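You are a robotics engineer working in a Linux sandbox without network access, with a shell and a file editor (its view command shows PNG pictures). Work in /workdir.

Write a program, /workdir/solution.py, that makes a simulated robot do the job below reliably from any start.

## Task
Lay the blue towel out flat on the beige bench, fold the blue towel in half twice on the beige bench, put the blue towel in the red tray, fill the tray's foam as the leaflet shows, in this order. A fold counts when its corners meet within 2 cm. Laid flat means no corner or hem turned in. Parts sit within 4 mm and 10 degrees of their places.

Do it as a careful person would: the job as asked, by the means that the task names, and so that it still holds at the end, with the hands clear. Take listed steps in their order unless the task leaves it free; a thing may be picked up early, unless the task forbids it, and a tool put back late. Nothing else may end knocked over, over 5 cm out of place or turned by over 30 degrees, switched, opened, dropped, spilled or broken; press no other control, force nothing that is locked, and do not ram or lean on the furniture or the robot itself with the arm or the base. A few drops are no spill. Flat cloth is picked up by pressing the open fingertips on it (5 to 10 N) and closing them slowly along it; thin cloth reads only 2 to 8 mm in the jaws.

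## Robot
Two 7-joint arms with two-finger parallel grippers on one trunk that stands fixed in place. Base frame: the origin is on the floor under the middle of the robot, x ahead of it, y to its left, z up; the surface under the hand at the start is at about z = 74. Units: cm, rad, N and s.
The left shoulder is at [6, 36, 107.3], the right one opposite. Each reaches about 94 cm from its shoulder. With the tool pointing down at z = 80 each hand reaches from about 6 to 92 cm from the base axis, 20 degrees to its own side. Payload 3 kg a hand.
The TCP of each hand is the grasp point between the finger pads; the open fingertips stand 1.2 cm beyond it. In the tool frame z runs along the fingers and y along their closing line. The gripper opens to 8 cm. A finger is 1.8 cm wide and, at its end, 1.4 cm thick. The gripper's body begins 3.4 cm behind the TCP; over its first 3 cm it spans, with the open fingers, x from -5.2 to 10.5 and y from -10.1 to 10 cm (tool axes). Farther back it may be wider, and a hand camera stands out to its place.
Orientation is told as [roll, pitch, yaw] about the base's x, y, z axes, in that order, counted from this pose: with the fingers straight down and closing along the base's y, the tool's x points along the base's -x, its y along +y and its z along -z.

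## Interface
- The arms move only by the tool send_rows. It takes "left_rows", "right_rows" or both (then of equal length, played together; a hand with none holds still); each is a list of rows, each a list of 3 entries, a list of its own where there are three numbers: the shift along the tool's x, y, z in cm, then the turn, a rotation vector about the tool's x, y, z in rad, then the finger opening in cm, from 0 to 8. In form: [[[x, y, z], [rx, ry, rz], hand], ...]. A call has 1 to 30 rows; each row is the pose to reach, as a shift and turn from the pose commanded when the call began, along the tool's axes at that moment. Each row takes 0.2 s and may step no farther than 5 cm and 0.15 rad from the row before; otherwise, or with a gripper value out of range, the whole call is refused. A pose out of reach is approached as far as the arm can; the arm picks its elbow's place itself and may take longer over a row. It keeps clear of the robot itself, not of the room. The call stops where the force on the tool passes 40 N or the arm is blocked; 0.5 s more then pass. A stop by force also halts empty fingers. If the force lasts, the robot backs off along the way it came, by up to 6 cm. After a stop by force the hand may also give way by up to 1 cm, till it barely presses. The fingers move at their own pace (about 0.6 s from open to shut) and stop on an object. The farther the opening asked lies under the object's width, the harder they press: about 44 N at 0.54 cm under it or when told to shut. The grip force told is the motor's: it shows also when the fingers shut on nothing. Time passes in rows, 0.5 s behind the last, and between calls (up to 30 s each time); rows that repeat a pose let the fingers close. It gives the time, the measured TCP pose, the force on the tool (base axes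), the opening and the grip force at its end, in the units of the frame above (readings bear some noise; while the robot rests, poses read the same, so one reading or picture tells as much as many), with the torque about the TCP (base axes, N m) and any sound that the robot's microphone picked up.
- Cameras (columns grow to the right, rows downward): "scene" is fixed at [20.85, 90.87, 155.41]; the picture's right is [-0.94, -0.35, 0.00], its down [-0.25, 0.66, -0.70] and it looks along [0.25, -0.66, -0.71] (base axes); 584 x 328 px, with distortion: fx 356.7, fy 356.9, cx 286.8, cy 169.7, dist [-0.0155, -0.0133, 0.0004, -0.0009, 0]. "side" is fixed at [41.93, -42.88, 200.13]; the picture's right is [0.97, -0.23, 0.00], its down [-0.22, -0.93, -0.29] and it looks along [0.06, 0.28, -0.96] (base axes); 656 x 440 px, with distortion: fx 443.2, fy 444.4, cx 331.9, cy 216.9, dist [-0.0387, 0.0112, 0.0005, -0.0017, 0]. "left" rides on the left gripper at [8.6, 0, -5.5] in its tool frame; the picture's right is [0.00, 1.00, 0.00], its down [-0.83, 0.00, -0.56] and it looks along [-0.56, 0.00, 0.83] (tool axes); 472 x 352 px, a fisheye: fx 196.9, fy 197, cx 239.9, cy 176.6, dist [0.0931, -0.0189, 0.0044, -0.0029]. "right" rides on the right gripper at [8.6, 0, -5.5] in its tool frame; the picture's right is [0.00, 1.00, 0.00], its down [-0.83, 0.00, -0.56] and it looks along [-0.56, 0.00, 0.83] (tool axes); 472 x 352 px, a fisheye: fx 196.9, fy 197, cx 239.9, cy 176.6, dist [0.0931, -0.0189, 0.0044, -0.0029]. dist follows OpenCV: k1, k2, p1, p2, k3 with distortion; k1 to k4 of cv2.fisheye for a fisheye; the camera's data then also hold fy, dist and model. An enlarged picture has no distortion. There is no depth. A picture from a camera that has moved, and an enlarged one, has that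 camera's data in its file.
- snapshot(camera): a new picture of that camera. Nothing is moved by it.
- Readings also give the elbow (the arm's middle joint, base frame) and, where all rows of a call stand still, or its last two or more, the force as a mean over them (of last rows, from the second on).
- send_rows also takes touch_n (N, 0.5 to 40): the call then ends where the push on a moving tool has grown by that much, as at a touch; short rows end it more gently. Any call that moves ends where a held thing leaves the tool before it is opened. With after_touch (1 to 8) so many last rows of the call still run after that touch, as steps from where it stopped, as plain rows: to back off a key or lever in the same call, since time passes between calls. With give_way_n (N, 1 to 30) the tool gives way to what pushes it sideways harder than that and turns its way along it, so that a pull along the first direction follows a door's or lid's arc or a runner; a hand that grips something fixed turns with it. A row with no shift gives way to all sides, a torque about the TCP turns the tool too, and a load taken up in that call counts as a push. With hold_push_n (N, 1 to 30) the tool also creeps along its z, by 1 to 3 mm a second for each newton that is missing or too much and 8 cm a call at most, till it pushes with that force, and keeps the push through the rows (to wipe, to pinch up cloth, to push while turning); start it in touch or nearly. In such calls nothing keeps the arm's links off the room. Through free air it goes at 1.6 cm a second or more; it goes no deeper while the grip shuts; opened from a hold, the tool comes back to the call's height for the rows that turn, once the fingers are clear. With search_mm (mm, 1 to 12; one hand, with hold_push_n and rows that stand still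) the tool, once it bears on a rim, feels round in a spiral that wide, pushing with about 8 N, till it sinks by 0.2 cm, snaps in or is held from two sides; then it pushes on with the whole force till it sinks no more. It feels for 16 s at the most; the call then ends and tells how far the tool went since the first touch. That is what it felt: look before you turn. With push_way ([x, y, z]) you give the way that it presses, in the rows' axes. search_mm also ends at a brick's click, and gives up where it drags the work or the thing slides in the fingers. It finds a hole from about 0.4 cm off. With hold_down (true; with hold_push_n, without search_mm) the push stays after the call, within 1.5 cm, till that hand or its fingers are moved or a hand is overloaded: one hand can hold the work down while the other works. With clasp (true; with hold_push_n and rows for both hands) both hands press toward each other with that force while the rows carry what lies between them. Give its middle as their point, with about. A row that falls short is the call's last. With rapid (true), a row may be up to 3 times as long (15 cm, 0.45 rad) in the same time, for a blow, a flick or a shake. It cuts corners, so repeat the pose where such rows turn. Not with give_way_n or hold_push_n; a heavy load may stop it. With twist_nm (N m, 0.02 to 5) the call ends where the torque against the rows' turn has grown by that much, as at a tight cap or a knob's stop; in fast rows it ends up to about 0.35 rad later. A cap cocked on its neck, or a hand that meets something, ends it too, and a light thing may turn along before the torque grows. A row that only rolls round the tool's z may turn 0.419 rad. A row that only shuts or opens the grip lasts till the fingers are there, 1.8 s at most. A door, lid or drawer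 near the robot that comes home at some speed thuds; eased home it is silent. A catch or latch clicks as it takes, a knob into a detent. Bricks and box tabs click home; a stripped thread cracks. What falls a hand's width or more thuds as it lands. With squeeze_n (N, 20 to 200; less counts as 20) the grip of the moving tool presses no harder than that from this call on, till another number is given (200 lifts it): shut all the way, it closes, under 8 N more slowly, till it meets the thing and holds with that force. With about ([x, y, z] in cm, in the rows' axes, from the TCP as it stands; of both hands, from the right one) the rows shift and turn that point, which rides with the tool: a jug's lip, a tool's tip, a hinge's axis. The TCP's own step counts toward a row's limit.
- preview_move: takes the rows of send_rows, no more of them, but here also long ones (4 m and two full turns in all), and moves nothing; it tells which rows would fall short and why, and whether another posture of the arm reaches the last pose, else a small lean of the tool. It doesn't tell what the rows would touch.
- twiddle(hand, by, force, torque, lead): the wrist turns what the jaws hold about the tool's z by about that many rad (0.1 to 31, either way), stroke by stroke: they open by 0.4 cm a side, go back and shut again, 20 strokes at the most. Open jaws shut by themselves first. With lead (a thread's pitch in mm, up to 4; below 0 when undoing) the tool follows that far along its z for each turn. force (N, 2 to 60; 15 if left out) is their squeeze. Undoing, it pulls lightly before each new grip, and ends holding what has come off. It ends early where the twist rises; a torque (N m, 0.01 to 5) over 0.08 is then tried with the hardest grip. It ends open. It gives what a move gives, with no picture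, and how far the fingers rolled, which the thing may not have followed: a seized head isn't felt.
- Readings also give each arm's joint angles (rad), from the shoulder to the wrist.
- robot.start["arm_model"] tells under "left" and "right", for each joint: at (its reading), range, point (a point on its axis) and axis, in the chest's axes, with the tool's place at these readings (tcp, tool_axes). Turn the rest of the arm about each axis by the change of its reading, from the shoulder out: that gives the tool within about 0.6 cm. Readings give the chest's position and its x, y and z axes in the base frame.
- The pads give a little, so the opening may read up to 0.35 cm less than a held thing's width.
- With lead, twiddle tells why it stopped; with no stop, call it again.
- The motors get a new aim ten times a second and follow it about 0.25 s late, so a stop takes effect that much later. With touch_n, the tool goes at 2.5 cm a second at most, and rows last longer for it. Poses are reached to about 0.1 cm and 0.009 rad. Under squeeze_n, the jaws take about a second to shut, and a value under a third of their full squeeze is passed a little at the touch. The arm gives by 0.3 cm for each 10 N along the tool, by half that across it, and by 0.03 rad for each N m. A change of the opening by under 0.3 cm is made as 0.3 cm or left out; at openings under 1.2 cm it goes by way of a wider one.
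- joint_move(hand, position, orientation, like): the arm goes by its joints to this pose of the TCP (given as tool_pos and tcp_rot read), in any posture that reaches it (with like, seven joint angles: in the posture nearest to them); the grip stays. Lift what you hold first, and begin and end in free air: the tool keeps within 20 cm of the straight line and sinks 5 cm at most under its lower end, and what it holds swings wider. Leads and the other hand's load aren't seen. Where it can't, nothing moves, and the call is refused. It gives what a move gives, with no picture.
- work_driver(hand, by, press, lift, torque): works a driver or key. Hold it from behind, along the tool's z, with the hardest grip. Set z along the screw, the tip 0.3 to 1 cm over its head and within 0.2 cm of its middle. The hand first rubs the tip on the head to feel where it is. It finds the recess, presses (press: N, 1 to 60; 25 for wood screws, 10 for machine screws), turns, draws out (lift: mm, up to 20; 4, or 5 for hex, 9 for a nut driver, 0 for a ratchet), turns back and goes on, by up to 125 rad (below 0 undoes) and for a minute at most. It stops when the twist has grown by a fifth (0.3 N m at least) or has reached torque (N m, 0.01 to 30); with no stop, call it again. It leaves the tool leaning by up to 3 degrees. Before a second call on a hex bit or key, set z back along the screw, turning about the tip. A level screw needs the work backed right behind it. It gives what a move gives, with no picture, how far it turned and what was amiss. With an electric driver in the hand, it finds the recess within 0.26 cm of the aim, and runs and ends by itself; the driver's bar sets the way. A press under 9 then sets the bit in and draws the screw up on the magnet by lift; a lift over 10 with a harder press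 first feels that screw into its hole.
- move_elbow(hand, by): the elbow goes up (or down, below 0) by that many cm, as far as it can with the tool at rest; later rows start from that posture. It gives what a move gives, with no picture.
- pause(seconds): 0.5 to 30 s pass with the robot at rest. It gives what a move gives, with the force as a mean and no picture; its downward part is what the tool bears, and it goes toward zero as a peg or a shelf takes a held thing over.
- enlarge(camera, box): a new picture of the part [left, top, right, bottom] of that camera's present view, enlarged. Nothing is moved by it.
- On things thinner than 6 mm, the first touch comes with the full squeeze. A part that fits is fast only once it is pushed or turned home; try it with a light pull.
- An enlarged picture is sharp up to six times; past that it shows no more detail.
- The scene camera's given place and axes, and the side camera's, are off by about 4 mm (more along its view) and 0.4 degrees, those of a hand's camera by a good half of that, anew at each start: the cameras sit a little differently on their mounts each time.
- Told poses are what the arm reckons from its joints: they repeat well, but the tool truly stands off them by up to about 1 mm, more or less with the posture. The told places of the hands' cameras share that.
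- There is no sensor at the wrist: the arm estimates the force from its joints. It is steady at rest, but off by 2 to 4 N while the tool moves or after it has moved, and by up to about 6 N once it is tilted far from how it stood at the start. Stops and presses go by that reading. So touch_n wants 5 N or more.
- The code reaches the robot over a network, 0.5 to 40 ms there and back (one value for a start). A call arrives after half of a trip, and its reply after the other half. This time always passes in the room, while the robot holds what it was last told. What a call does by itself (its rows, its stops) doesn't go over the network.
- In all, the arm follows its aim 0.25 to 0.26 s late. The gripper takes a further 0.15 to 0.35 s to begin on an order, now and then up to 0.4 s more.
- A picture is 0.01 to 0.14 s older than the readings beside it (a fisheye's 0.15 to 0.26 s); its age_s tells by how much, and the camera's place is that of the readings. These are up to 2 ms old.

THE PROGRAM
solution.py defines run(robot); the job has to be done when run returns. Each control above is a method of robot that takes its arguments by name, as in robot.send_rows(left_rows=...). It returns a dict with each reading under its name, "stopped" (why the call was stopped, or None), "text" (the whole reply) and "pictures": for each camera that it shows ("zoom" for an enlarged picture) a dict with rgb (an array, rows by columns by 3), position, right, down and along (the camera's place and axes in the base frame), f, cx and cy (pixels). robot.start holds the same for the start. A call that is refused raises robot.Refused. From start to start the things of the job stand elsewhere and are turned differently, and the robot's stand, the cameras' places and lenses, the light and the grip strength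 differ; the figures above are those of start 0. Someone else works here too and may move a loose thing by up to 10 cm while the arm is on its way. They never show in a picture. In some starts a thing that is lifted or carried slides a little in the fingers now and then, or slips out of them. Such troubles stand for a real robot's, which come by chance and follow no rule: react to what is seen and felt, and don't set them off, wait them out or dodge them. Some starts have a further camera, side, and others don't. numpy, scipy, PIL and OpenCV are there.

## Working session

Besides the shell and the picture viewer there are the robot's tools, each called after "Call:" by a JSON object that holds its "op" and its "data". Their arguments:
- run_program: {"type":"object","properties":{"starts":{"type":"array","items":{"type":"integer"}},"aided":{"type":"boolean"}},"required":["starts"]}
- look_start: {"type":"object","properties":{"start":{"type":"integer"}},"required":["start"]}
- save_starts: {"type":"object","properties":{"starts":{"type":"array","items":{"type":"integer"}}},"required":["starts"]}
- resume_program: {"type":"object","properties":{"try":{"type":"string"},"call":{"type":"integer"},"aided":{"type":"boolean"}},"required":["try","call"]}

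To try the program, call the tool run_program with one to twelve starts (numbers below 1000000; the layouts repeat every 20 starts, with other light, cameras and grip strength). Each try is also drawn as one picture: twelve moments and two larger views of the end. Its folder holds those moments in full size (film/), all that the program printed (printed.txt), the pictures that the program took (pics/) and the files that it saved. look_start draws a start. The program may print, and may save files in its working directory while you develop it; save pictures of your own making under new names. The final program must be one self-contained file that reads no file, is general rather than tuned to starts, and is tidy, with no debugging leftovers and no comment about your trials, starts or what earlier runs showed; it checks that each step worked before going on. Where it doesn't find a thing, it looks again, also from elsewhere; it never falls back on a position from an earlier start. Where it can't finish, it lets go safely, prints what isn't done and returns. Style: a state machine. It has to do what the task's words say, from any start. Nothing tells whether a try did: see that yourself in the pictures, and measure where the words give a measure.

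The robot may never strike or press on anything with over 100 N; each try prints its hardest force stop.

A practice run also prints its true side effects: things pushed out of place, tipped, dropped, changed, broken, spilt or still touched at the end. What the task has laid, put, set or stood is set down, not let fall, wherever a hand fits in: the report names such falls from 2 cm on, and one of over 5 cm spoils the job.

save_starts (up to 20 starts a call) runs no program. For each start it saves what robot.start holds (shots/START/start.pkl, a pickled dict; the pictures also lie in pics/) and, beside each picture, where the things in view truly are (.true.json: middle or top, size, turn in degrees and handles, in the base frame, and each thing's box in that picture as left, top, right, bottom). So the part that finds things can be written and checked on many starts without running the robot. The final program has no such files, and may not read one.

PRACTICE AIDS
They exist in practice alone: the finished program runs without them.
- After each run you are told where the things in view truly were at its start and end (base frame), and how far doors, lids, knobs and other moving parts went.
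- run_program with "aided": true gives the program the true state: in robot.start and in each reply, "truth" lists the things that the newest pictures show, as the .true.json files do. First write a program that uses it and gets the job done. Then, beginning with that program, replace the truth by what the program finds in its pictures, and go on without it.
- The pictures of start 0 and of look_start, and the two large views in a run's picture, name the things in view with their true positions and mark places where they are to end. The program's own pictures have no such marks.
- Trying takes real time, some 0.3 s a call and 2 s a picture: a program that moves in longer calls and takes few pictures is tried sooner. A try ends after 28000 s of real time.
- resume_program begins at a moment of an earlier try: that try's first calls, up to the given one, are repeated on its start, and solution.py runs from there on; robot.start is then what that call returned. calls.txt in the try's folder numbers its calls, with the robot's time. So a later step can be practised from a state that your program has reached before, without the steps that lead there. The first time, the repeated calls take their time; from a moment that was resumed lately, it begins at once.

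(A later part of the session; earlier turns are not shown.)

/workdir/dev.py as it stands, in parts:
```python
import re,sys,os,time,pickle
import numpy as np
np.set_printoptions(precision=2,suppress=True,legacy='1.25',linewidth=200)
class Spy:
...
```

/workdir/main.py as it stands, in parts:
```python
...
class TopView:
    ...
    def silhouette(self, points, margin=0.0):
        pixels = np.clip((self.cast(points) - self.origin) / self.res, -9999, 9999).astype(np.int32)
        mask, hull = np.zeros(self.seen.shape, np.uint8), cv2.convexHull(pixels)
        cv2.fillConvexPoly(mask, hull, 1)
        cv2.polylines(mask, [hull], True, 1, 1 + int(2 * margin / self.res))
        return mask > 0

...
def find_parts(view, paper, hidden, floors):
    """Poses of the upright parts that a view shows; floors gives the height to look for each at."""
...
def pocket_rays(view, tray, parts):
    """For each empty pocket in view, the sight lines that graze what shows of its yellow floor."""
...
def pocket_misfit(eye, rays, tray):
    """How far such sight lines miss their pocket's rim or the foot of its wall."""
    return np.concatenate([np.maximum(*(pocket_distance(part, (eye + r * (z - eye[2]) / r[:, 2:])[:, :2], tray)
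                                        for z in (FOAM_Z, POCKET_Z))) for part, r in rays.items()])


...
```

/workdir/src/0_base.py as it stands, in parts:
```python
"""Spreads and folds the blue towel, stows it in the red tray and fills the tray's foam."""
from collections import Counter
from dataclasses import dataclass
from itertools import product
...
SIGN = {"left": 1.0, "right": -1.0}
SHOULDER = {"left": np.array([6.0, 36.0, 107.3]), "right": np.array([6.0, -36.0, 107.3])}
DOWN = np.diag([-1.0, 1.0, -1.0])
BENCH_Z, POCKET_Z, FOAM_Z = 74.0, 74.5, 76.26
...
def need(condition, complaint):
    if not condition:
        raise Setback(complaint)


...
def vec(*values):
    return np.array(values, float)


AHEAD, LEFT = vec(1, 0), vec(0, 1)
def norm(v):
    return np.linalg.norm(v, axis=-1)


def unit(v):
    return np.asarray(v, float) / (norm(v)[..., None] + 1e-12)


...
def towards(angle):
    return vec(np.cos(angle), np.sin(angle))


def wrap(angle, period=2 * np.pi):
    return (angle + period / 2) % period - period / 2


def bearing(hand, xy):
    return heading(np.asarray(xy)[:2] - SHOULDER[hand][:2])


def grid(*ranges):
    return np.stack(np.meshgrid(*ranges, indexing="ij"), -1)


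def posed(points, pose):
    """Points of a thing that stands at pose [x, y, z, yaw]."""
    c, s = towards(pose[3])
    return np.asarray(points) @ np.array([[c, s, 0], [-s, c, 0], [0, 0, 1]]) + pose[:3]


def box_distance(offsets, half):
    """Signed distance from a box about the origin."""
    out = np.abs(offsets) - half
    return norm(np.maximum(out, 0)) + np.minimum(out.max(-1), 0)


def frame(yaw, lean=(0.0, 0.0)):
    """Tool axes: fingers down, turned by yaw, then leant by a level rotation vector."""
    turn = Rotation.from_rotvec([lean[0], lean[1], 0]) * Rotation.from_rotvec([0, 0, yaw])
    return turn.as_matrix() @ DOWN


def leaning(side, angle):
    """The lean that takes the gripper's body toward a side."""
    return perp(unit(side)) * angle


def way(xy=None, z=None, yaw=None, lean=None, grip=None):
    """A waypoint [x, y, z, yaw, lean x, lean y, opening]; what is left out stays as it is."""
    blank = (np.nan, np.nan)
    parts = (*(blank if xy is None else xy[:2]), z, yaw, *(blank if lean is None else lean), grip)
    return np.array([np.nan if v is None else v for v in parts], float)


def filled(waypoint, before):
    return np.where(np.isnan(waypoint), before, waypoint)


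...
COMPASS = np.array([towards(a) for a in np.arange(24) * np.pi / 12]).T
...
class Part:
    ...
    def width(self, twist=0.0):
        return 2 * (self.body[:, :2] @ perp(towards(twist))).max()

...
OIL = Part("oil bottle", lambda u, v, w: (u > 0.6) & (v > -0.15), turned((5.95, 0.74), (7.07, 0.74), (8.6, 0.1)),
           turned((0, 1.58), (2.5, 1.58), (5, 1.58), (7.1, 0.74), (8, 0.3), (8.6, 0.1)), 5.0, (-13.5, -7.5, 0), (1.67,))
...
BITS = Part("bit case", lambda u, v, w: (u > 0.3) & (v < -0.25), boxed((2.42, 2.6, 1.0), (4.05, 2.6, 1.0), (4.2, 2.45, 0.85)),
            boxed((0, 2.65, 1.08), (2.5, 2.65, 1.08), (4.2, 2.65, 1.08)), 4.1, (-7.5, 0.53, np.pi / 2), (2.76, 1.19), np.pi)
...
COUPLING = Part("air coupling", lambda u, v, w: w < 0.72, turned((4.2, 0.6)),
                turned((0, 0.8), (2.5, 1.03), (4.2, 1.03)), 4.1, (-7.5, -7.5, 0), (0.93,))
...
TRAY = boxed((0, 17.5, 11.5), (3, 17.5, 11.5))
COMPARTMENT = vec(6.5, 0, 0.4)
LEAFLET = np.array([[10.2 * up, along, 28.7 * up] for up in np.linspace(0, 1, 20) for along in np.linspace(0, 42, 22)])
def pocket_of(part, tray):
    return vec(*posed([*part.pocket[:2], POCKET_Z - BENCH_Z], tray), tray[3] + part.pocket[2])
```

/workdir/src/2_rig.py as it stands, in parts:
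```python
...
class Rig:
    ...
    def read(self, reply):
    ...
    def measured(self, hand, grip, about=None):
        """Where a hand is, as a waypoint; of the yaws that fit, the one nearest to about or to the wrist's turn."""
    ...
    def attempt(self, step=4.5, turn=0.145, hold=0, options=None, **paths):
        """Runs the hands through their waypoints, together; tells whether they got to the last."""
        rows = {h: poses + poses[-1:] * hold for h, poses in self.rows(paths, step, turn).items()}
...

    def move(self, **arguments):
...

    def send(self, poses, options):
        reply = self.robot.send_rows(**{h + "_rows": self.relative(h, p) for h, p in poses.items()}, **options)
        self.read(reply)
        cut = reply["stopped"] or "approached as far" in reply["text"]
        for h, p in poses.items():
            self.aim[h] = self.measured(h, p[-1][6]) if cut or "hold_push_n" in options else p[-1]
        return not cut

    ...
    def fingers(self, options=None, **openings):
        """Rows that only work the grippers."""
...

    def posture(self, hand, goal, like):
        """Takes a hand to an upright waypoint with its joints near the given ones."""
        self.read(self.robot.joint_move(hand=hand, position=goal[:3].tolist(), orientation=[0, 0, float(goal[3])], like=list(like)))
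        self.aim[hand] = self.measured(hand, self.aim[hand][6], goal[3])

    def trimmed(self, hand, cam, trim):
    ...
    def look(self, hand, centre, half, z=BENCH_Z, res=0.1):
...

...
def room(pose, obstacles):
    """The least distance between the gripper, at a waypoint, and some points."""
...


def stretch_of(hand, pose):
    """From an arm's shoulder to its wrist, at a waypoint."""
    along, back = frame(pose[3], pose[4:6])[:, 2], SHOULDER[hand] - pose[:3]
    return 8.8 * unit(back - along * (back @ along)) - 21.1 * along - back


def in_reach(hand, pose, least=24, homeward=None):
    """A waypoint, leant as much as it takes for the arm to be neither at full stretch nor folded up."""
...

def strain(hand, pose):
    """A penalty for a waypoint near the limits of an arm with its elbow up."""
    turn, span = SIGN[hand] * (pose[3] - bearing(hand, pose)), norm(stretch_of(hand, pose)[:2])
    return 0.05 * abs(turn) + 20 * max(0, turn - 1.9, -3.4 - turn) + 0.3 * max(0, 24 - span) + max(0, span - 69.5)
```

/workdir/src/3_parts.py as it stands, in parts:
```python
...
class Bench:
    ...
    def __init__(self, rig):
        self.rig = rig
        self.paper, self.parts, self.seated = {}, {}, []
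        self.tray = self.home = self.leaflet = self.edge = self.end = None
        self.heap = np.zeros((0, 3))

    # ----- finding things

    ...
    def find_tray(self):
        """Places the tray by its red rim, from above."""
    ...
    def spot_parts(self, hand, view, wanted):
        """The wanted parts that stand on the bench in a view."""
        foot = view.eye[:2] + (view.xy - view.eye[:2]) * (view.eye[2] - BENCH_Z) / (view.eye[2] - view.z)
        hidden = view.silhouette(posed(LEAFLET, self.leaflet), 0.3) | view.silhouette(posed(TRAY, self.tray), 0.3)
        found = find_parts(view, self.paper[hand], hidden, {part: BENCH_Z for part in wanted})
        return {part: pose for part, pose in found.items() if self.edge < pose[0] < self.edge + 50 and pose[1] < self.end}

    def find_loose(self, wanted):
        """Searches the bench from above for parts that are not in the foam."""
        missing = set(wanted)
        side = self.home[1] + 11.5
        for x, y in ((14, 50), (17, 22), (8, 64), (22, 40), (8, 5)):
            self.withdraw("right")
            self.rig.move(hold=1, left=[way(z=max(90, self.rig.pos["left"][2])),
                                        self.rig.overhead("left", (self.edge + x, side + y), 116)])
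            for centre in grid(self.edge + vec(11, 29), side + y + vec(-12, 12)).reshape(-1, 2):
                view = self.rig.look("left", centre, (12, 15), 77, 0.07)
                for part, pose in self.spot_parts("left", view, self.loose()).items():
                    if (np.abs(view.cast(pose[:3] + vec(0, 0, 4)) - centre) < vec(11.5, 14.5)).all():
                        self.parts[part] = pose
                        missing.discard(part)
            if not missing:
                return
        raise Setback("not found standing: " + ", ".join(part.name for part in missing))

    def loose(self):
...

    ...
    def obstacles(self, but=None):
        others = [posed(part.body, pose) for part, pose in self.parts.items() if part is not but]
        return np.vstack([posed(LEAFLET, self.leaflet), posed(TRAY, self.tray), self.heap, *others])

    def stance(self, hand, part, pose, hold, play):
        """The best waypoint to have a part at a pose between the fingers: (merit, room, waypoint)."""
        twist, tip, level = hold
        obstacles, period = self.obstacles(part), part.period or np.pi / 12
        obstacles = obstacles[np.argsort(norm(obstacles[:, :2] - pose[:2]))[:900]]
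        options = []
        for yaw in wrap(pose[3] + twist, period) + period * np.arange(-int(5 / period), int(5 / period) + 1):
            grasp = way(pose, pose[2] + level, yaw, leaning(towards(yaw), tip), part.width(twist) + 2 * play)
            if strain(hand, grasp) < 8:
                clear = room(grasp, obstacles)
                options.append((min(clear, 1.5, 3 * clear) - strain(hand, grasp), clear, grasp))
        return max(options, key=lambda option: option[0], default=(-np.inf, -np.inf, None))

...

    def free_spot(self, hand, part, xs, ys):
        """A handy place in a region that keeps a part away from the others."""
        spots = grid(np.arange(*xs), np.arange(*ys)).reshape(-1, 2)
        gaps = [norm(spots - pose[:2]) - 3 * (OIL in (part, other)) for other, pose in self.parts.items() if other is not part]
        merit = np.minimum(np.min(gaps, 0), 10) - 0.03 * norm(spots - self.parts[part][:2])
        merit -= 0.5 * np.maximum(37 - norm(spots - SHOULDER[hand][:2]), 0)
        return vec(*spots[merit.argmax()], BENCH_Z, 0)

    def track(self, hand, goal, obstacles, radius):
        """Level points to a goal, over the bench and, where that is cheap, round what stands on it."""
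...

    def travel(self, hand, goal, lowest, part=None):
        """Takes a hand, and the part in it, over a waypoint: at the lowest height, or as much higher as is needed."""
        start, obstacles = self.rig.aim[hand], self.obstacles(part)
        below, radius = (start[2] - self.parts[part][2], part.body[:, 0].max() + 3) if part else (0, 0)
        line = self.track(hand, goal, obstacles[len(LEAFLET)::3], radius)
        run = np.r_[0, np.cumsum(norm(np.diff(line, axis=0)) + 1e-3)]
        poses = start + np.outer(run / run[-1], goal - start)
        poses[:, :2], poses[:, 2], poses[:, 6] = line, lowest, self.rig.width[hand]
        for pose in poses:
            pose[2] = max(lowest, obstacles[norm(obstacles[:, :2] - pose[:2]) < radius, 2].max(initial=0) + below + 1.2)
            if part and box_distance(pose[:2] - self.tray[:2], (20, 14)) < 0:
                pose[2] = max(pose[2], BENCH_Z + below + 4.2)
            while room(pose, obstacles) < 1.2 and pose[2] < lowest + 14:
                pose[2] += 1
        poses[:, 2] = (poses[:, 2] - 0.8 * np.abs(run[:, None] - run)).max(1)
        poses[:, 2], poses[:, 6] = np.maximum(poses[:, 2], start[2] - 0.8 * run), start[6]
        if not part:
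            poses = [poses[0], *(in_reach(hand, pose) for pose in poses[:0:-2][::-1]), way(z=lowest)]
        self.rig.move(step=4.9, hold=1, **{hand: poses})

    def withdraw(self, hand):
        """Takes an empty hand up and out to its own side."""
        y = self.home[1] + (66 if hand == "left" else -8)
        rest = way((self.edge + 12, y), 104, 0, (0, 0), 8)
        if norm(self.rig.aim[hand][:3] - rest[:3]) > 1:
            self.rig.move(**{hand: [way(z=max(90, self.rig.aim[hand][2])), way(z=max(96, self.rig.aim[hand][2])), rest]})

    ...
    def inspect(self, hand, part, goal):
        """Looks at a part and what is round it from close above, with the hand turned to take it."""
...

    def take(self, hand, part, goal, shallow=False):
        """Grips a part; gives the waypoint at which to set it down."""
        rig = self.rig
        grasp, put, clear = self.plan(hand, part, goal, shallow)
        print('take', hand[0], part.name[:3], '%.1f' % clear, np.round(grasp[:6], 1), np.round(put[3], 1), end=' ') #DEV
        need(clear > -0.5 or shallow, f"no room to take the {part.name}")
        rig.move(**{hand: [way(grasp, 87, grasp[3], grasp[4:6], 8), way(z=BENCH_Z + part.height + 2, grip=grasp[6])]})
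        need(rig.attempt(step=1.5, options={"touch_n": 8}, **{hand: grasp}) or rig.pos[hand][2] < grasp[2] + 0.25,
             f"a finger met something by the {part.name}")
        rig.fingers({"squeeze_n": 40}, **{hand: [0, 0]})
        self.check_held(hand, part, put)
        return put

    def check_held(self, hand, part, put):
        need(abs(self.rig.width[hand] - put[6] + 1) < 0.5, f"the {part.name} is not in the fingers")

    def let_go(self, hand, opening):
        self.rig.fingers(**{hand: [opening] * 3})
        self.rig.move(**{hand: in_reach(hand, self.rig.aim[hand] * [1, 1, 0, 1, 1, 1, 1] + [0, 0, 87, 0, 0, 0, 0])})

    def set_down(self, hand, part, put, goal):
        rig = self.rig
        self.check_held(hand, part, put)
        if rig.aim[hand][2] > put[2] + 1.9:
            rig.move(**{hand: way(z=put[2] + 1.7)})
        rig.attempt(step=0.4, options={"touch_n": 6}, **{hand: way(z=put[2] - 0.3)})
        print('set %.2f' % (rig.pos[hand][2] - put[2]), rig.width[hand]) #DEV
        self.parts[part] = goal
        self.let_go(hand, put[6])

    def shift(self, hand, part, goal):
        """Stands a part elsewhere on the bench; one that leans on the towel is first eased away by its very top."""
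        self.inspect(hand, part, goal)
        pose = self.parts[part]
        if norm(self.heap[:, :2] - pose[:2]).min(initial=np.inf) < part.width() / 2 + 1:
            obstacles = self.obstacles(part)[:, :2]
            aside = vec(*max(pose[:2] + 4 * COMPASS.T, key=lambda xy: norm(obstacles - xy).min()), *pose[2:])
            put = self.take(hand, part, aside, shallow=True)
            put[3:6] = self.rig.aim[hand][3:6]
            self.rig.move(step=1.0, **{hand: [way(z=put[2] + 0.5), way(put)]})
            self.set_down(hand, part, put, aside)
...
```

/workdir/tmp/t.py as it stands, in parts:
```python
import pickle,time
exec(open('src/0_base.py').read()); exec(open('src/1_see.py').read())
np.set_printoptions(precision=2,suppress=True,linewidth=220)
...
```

View /workdir/tmp/a.png

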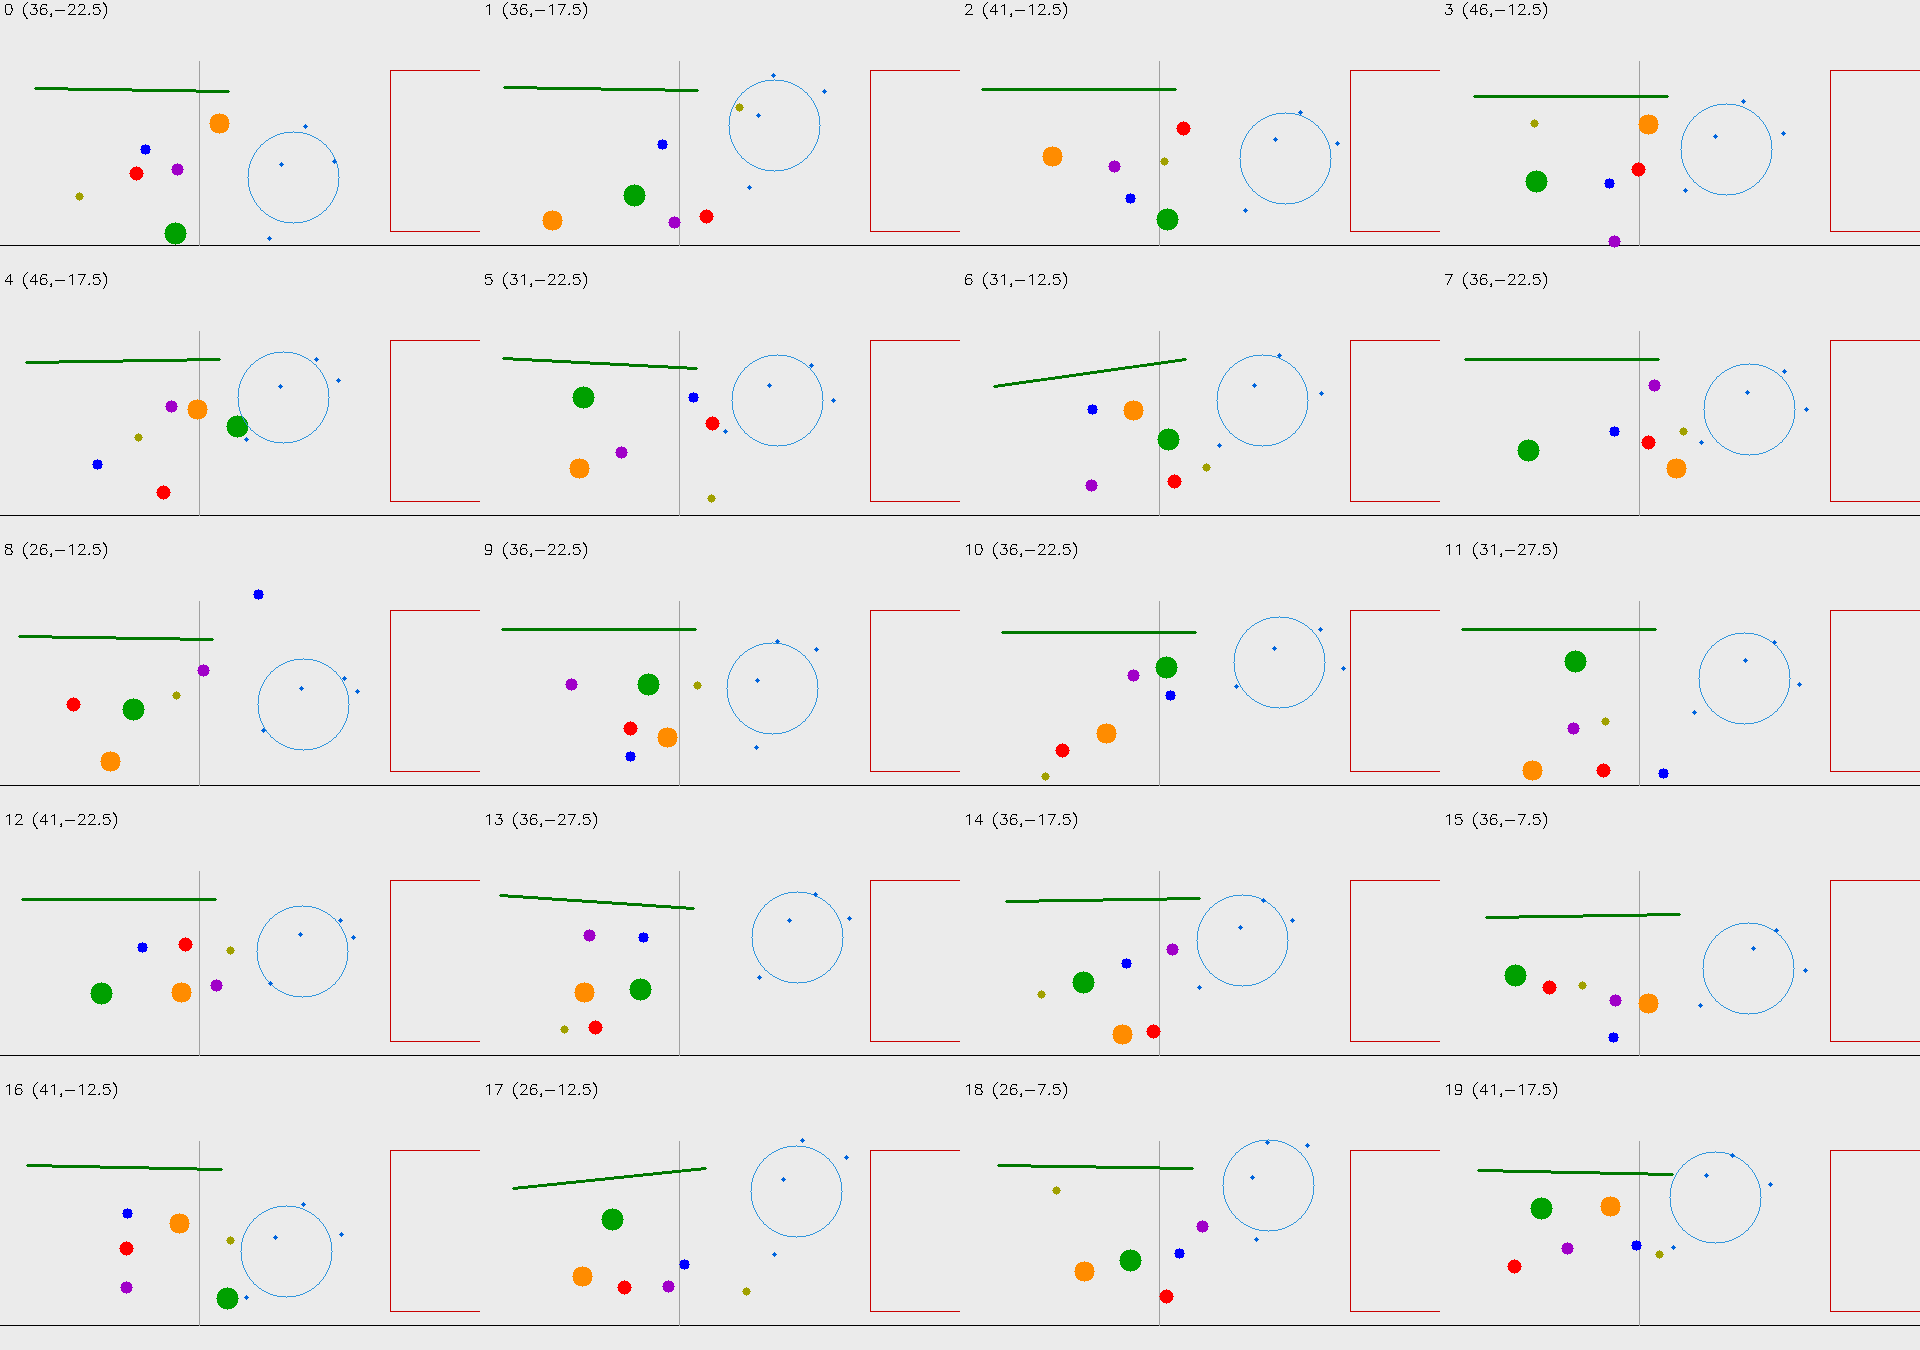

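```bash
cd /workdir; cp -r src tmp/src_059; python - <<'E'
import re
def sub(f,a,b,n=1):
    s=open(f).read(); assert s.count(a)>=1,(f,a); open(f,'w').write(s.replace(a,b) if n==0 else s.replace(a,b,n))
f='src/0_base.py'
sub(f,'from collections import Counter\n','import re\nfrom collections import Counter\n')
f='src/2_rig.py'
sub(f,'''    def send(self, poses, options):''','''    def rub(self, step=4.5, hold=0, options=None, **paths):
        """Runs a short, light move in touch with the bench, going on from where a passing jolt stopped it."""
        rows = {h: poses + poses[-1:] * hold for h, poses in self.rows(paths, step, 0.145).items()}
        for _ in range(4):
            if self.attempt(options=options, **rows):
                return
            stop = re.search(r"stopped in row (\\d+)", self.text)
            if not stop or max(norm(self.force[h]) for h in rows) > 25:
                return
            rows = {h: poses[min(int(stop[1]), len(poses)) - 1:] for h, poses in rows.items()}

    def send(self, poses, options):''')
sub(f,'''        """Takes a hand to an upright waypoint with its joints near the given ones."""
        self.read(self.robot.joint_move(hand=hand, position=goal[:3].tolist(), orientation=[0, 0, float(goal[3])], like=list(like)))
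        self.aim[hand] = self.measured(hand, self.aim[hand][6], goal[3])
''','''        """Takes a hand to a waypoint with its joints near the given ones."""
        angles = Rotation.from_matrix(frame(goal[3], goal[4:6]) @ DOWN).as_euler("xyz")
        self.read(self.robot.joint_move(hand=hand, position=goal[:3].tolist(), orientation=angles.tolist(), like=list(like)))
        self.aim[hand] = self.measured(hand, self.aim[hand][6], goal[3])
''')
sub(f,'''def stretch_of(hand, pose):''','''def shell(pose):
    """Points on the gripper's body at a waypoint."""
    return grid(np.linspace(-5.2, 10.5, 5), np.linspace(-10, 10, 7), [-3.4, -8, -13]).reshape(-1, 3) @ frame(pose[3], pose[4:6]).T + pose[:3]


def stretch_of(hand, pose):''')
s=open(f).read(); i=s.index('def strain(')
open(f,'w').write(s[:i]+'''def strain(hand, pose):
    """A penalty for a waypoint near the limits of an arm with its elbow up."""
    stretch, turn = stretch_of(hand, pose), SIGN[hand] * (pose[3] - bearing(hand, pose))
    span, length = norm(stretch[:2]), norm(stretch)
    dip = np.arccos(min((length ** 2 + 475) / (78.6 * length), 1)) - np.arctan2(stretch[2], span)
    wrist = 1.36 - dip - np.arcsin(frame(pose[3], pose[4:6])[:2, 2] @ unit(stretch[:2]))
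    return (0.05 * abs(turn) + 20 * max(0, turn - 1.8, -3.2 - turn) + 15 * max(0, 0.1 - wrist)
            + 0.3 * max(0, 24 - span) + max(0, span - 69.5))
''')

f='src/3_parts.py'
sub(f,'''        self.heap = np.zeros((0, 3))

''','''        self.heap, self.carried = np.zeros((0, 3)), None

''')
sub(f,'''        foot = view.eye[:2] + (view.xy - view.eye[:2]) * (view.eye[2] - BENCH_Z) / (view.eye[2] - view.z)
''','')
sub(f,'''        for x, y in ((14, 50), (17, 22), (8, 64), (22, 40), (8, 5)):
            self.withdraw("right")
''','''        for x, y in ((14, 50), (22, 20), (8, 64), (22, 40), (8, 5)):
            self.withdraw("right")
''')
sub(f,"grid(self.edge + vec(11, 29), side + y","grid(self.edge + max(x - 7, 11) + vec(0, 19), side + y")
sub(f,'''        return np.vstack([posed(LEAFLET, self.leaflet), posed(TRAY, self.tray), self.heap, *others])
''','''        wall = grid([self.edge + 47.5], self.home[1] + np.arange(-10, 52, 2), BENCH_Z + np.arange(4, 25, 4)).reshape(-1, 3)
        return np.vstack([posed(LEAFLET, self.leaflet), wall, posed(TRAY, self.tray), self.heap, *others])
''')
s=open(f).read(); i=s.index('    def stance('); k=s.index('    def free_spot(')
s=s[:i]+'''    def stance(self, hand, part, pose, hold, play, skews=(0,)):
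        """The best waypoint to have a part at a pose between the fingers: (merit, room, waypoint)."""
        twist, tip, level = hold
        obstacles, period = self.obstacles(part), part.period or np.pi / 12
        obstacles = obstacles[norm(obstacles[:, :2] - pose[:2]) < 22]
        options = []
        for turns, skew in product(range(-int(5 / period), int(5 / period) + 1), skews):
            yaw = wrap(pose[3] + twist, period) + period * turns + skew
            grasp = way(pose, pose[2] + level, yaw, leaning(towards(yaw), tip), min(part.width(twist + skew) + 2 * play, 8))
            cost = strain(hand, grasp)
            if cost < 8:
                clear = room(grasp, obstacles)
                options.append((min(clear, 1.5, 4 * clear - 1.5) - cost - 5 * abs(skew), clear, grasp))
        return max(options, key=lambda option: option[0], default=(-np.inf, -np.inf, None))

    def plan(self, hand, part, goal, shallow=False):
        """Waypoints to take a part and to set it down at a goal, and the least room at either."""
        plans, highest = [], part.waist + 0.35
        skews = (0, -0.4, 0.4) if part.period and goal[2] == BENCH_Z else (0,)
        for twist, tip in product((0, np.pi / 2) if part is BITS else (0,), (0, 0.35, 0.7) if part is OIL else (0, 0.3, -0.3)):
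            lowest = max(2.4 if goal[2] == BENCH_Z else 3.35 + 0.6 * abs(tip), part.waist - 0.9, part.height - 3.3 / np.cos(tip))
            for level in [highest] if shallow else np.linspace(lowest, highest, 1 + int((highest - lowest) / 0.3 + 0.5)):
                take = self.stance(hand, part, self.parts[part], (twist, tip, level), 0.5 if shallow else 0.8, skews)
                put = self.stance(hand, part, goal, (twist, tip, level), 0.45)
                merit = take[0] + put[0] - 0.3 * twist - 2 * abs(tip) - (4 if part is OIL else 1.5) * level
                plans.append((merit, take[2], put[2], min(take[1], put[1])))
        _, grasp, put, clear = max(plans, key=lambda plan: plan[0])
        need(grasp is not None and put is not None, f"the {part.name} is out of reach")
        return grasp, put, clear

'''+s[k:]
i=s.index('    def travel('); k=s.index('    def withdraw(')
s=s[:i]+'''    def travel(self, hand, goal, lowest, part=None):
        """Takes a hand, and the part in it, over a waypoint: at the lowest height, or as much higher as is needed."""
        start, obstacles = self.rig.aim[hand], self.obstacles(part)
        below, radius = (start[2] - self.parts[part][2], part.body[:, 0].max() + 3) if part else (0, 0)
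        line = self.track(hand, goal, obstacles[len(LEAFLET)::3], radius)
        run = np.r_[0, np.cumsum(norm(np.diff(line, axis=0)) + 1e-3)]
        floor = np.array([max(lowest, obstacles[norm(obstacles[:, :2] - xy) < radius, 2].max(initial=0) + below + 1.2) for xy in line])
        if part:
            floor = np.maximum(floor, (box_distance(line - self.tray[:2], (20, 14)) < 0) * (BENCH_Z + below + 3.8))

        def route(late):
            poses = start + np.outer(np.clip((run / run[-1] - max(late, 0)) / (1 - abs(late)), 0, 1), goal - start)
            poses[:, :2], poses[:, 2], poses[:, 6] = line, floor, self.rig.width[hand]
            for pose in poses:
                while room(pose, obstacles) < 1.0 and pose[2] < lowest + 14:
                    pose[2] += 1
            return poses

        poses = min(map(route, (0, 0.35, -0.35)), key=lambda option: option[:, 2].sum())
        poses[:, 2] = (poses[:, 2] - 0.8 * np.abs(run[:, None] - run)).max(1)
        poses[:, 2], poses[:, 6] = np.maximum(poses[:, 2], start[2] - 0.8 * run), start[6]
        if not part:
            poses = [poses[0], *(in_reach(hand, pose) for pose in poses[:0:-2][::-1]), way(z=lowest)]
        self.rig.move(step=4.9, hold=1, **{hand: poses})

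'''+s[k:]
i=s.index('    def take(')
s=s[:i]+'''    def take(self, hand, part, goal, shallow=False):
        """Grips a part; gives the waypoint at which to set it down."""
        rig = self.rig
        grasp, put, clear = self.plan(hand, part, goal, shallow)
        print('take', hand[0], part.name[:3], '%.1f' % clear, np.round(grasp[:6], 1), np.round(put[3], 1), end=' ') #DEV
        need(clear > -0.5 or shallow, f"no room to take the {part.name}")
        rig.move(**{hand: [way(grasp, 87, grasp[3], grasp[4:6], 8), way(z=BENCH_Z + part.height + 2, grip=grasp[6])]})
        need(rig.attempt(step=1.5, options={"touch_n": 8}, **{hand: grasp}) or rig.pos[hand][2] < grasp[2] + 0.25,
             f"a finger met something by the {part.name}")
        rig.fingers({"squeeze_n": 40}, **{hand: [0, 0]})
        self.check_held(hand, part, put)
        self.carried = hand, part, filled(way(grip=put[6]), grasp)
        return put

    def check_held(self, hand, part, put):
        need(abs(self.rig.width[hand] - put[6] + 1) < 0.5, f"the {part.name} is not in the fingers")

    def let_go(self, hand, opening):
        self.carried = None
        self.rig.fingers(**{hand: [opening] * 3})
        self.rig.move(hold=1, **{hand: in_reach(hand, filled(way(z=87), self.rig.aim[hand]))})

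    def set_down(self, hand, part, put):
        """Carries a part to a waypoint on the bench and leaves it standing there."""
        rig = self.rig
        self.travel(hand, put, put[2] + 1.5, part)
        self.check_held(hand, part, put)
        if rig.aim[hand][2] > put[2] + 1.9:
            rig.move(**{hand: way(z=put[2] + 1.7)})
        rig.attempt(step=0.4, options={"touch_n": 6}, **{hand: way(z=put[2] - 0.3)})
        print('set %.2f' % (rig.pos[hand][2] - put[2]), rig.width[hand]) #DEV
        self.let_go(hand, put[6])

    def shift(self, hand, part, goal):
        """Stands a part elsewhere on the bench; one that is close to the towel is taken by its very top and eased away first."""
        self.inspect(hand, part, goal)
        pose = self.parts[part]
        close = norm(self.heap[:, :2] - pose[:2]).min(initial=np.inf) < part.width() / 2 + 1
        put = self.take(hand, part, goal, shallow=close)
        if close:
            obstacles = self.obstacles(part)[:, :2]
            aside = max(pose[:2] + 5 * COMPASS.T, key=lambda xy: norm(obstacles - xy).min())
            self.rig.move(step=1.0, **{hand: [way(z=put[2] + 0.3), way(aside)]})
            self.rig.aim[hand][2] -= 0.0
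        self.set_down(hand, part, put)
        self.parts[part] = goal

    # ----- the tray and its foam

    def berth(self):
        """The place, as near to the right as may be, at which the left hand reaches the tray's compartment."""
        pose = self.home - vec(0, 7, 0, 0)
        while norm(posed(COMPARTMENT + vec(9.6, 6.7, 0), pose)[:2] - SHOULDER["left"][:2]) > 88:
            pose[:2] += -0.5 * AHEAD if pose[0] > self.home[0] - 7 else 0.5 * LEFT
        return pose

    def dock(self):
        """The place at which the left hand, upright, reaches all of the foam."""
        pose = self.home.copy()
        while pose[1] < self.leaflet[1] - 15 and (pose[1] < -14 or norm(pocket_of(COUPLING, pose)[:2] - SHOULDER["left"][:2]) > 74):
            pose[1] += 0.5
        return pose

    def slide_tray(self, goal):
        """Draws the tray to a place, unless it is there, by the middle of its right wall."""
        rig = self.rig
        self.find_tray()
        if norm(self.tray[:2] - goal[:2]) < 1.5:
            return
        start, end = (posed([1.0, -11.2, 2.3], pose) for pose in (self.tray, goal))
        self.travel("right", way(start, 88, self.tray[3], (0, 0), 8), 88)
        rig.move(right=way(z=79.5, grip=3.4))
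        need(rig.attempt(step=1.0, options={"touch_n": 8}, right=way(z=start[2])), "a finger met the tray's rim")
        rig.fingers({"squeeze_n": 40}, right=[0, 0])
        need(0.1 < rig.width["right"] < 1.5, "the tray's wall is not in the fingers")
        try:
            rig.move(step=1.0, turn=0.04, hold=1, right=way(end, yaw=goal[3]))
        finally:
            self.let_go("right", 3.0)
        self.tray = goal.copy()
        self.find_tray()
        self.parts.update({part: pocket_of(part, self.tray) for part in self.seated})
        need(norm(self.tray[:2] - goal[:2]) < 1.5, "the tray did not follow")

    def gauge_foam(self, hand):
        """Fits the foam's pose and the seat of a hand's camera to views of the empty pockets from several sides."""
        rig, views = self.rig, []
        middle = posed([-11, 0, 0], self.tray)[:2]
        self.travel(hand, way(middle, 92, 0, (0, 0), 8), 92)
        for turn, offset, z in ((0, 4, 92), (0, 0, 83), (1.5, 4, 90), (2.9, 3, 87)):
            yaw = -SIGN[hand] * turn
            rig.move(hold=2, **{hand: way(middle + towards(yaw) * offset, max(z, 87 if self.seated else 0), yaw, (0, 0), 8)})
            view = rig.look(hand, middle, (6.5, 11), FOAM_Z, 0.04)
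            rays = pocket_rays(view, self.tray, self.loose())
            if rays:
                views.append((view.eye, rays, rig.axes[hand]))
        need(len(views) > 2, "the foam's pockets are not in sight")

        def misfit(p):
            tray, errors = vec(p[0], p[1], BENCH_Z, p[2]), [(p[3:] + rig.trim[hand]) * np.repeat([0.7, 30], 3)]
            for eye, rays, axes in views:
                turn = Rotation.from_rotvec(axes @ p[6:]).as_matrix()
                errors.append(pocket_misfit(eye + axes @ p[3:6], {k: r @ turn.T for k, r in rays.items()}, tray))
            return np.concatenate(errors)

        fit = least_squares(misfit, np.r_[self.tray[[0, 1, 3]], np.zeros(6)], loss="soft_l1", f_scale=0.03, x_scale="jac", max_nfev=30)
        print('gauge', fit.x, '%.3f' % np.median(np.abs(fit.fun))) #DEV
        need(np.median(np.abs(fit.fun)) < 0.07, "the foam's pockets do not match")
        self.tray[[0, 1, 3]] = fit.x[:3]
        rig.trim[hand] = rig.trim[hand] + fit.x[3:]

    def insert(self, hand, part):
        """Takes a part from the bench and seats it in its pocket."""
        rig, pocket = self.rig, pocket_of(part, self.tray)
        self.inspect(hand, part, pocket)
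        put = self.take(hand, part, pocket)
        rim = put[2] + FOAM_Z - POCKET_Z
        self.travel(hand, put, put[2] + 1.0, part)
        self.check_held(hand, part, put)
        rig.move(hold=1, **{hand: way(z=rim + 1.0)})
        rig.attempt(step=0.3, options={"touch_n": 8}, **{hand: way(z=put[2] - 0.4)})
        print('in', rig.pos[hand] - put[:3], rig.width[hand], end=' ') #DEV
        if rig.pos[hand][2] > put[2] + 0.5:
            rig.attempt(hold=9, options={"hold_push_n": 10, "search_mm": 5, "push_way": (-rig.axes[hand][2]).tolist()}, **{hand: way()})
            print('  search', rig.pos[hand] - put[:3], rig.force[hand], rig.width[hand], end=' ') #DEV
        need(rig.pos[hand][2] < rim - 0.6, f"the {part.name} does not go into its pocket")
        self.parts[part] = pocket
        self.seated.append(part)
        self.let_go(hand, put[6])

    def seating_error(self, hand, part):
        """How far a part shows from where it would if it sat on the floor of its pocket."""
        pocket = pocket_of(part, self.tray)
        view = self.rig.look(hand, pocket, 7, POCKET_Z + part.marker[:, 2].mean(), 0.05)
        found = find_parts(view, self.paper[hand], ~view.silhouette(posed(part.marker, pocket), 1.2), {part: POCKET_Z})
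        print('seat', found[part][:2] - pocket[:2] if found else None) #DEV
        return norm(found[part][:2] - pocket[:2]) if found else np.inf
'''
s=s.replace("            self.rig.aim[hand][2] -= 0.0\n","")
open(f,'w').write(s)
E
grep -n "below" src/3_parts.py
```

```text
136:        below, radius = (start[2] - self.parts[part][2], part.body[:, 0].max() + 3) if part else (0, 0)
139:        floor = np.array([max(lowest, obstacles[norm(obstacles[:, :2] - xy) < radius, 2].max(initial=0) + below + 1.2) for xy in line])
141:            floor = np.maximum(floor, (box_distance(line - self.tray[:2], (20, 14)) < 0) * (BENCH_Z + below + 3.8))
```

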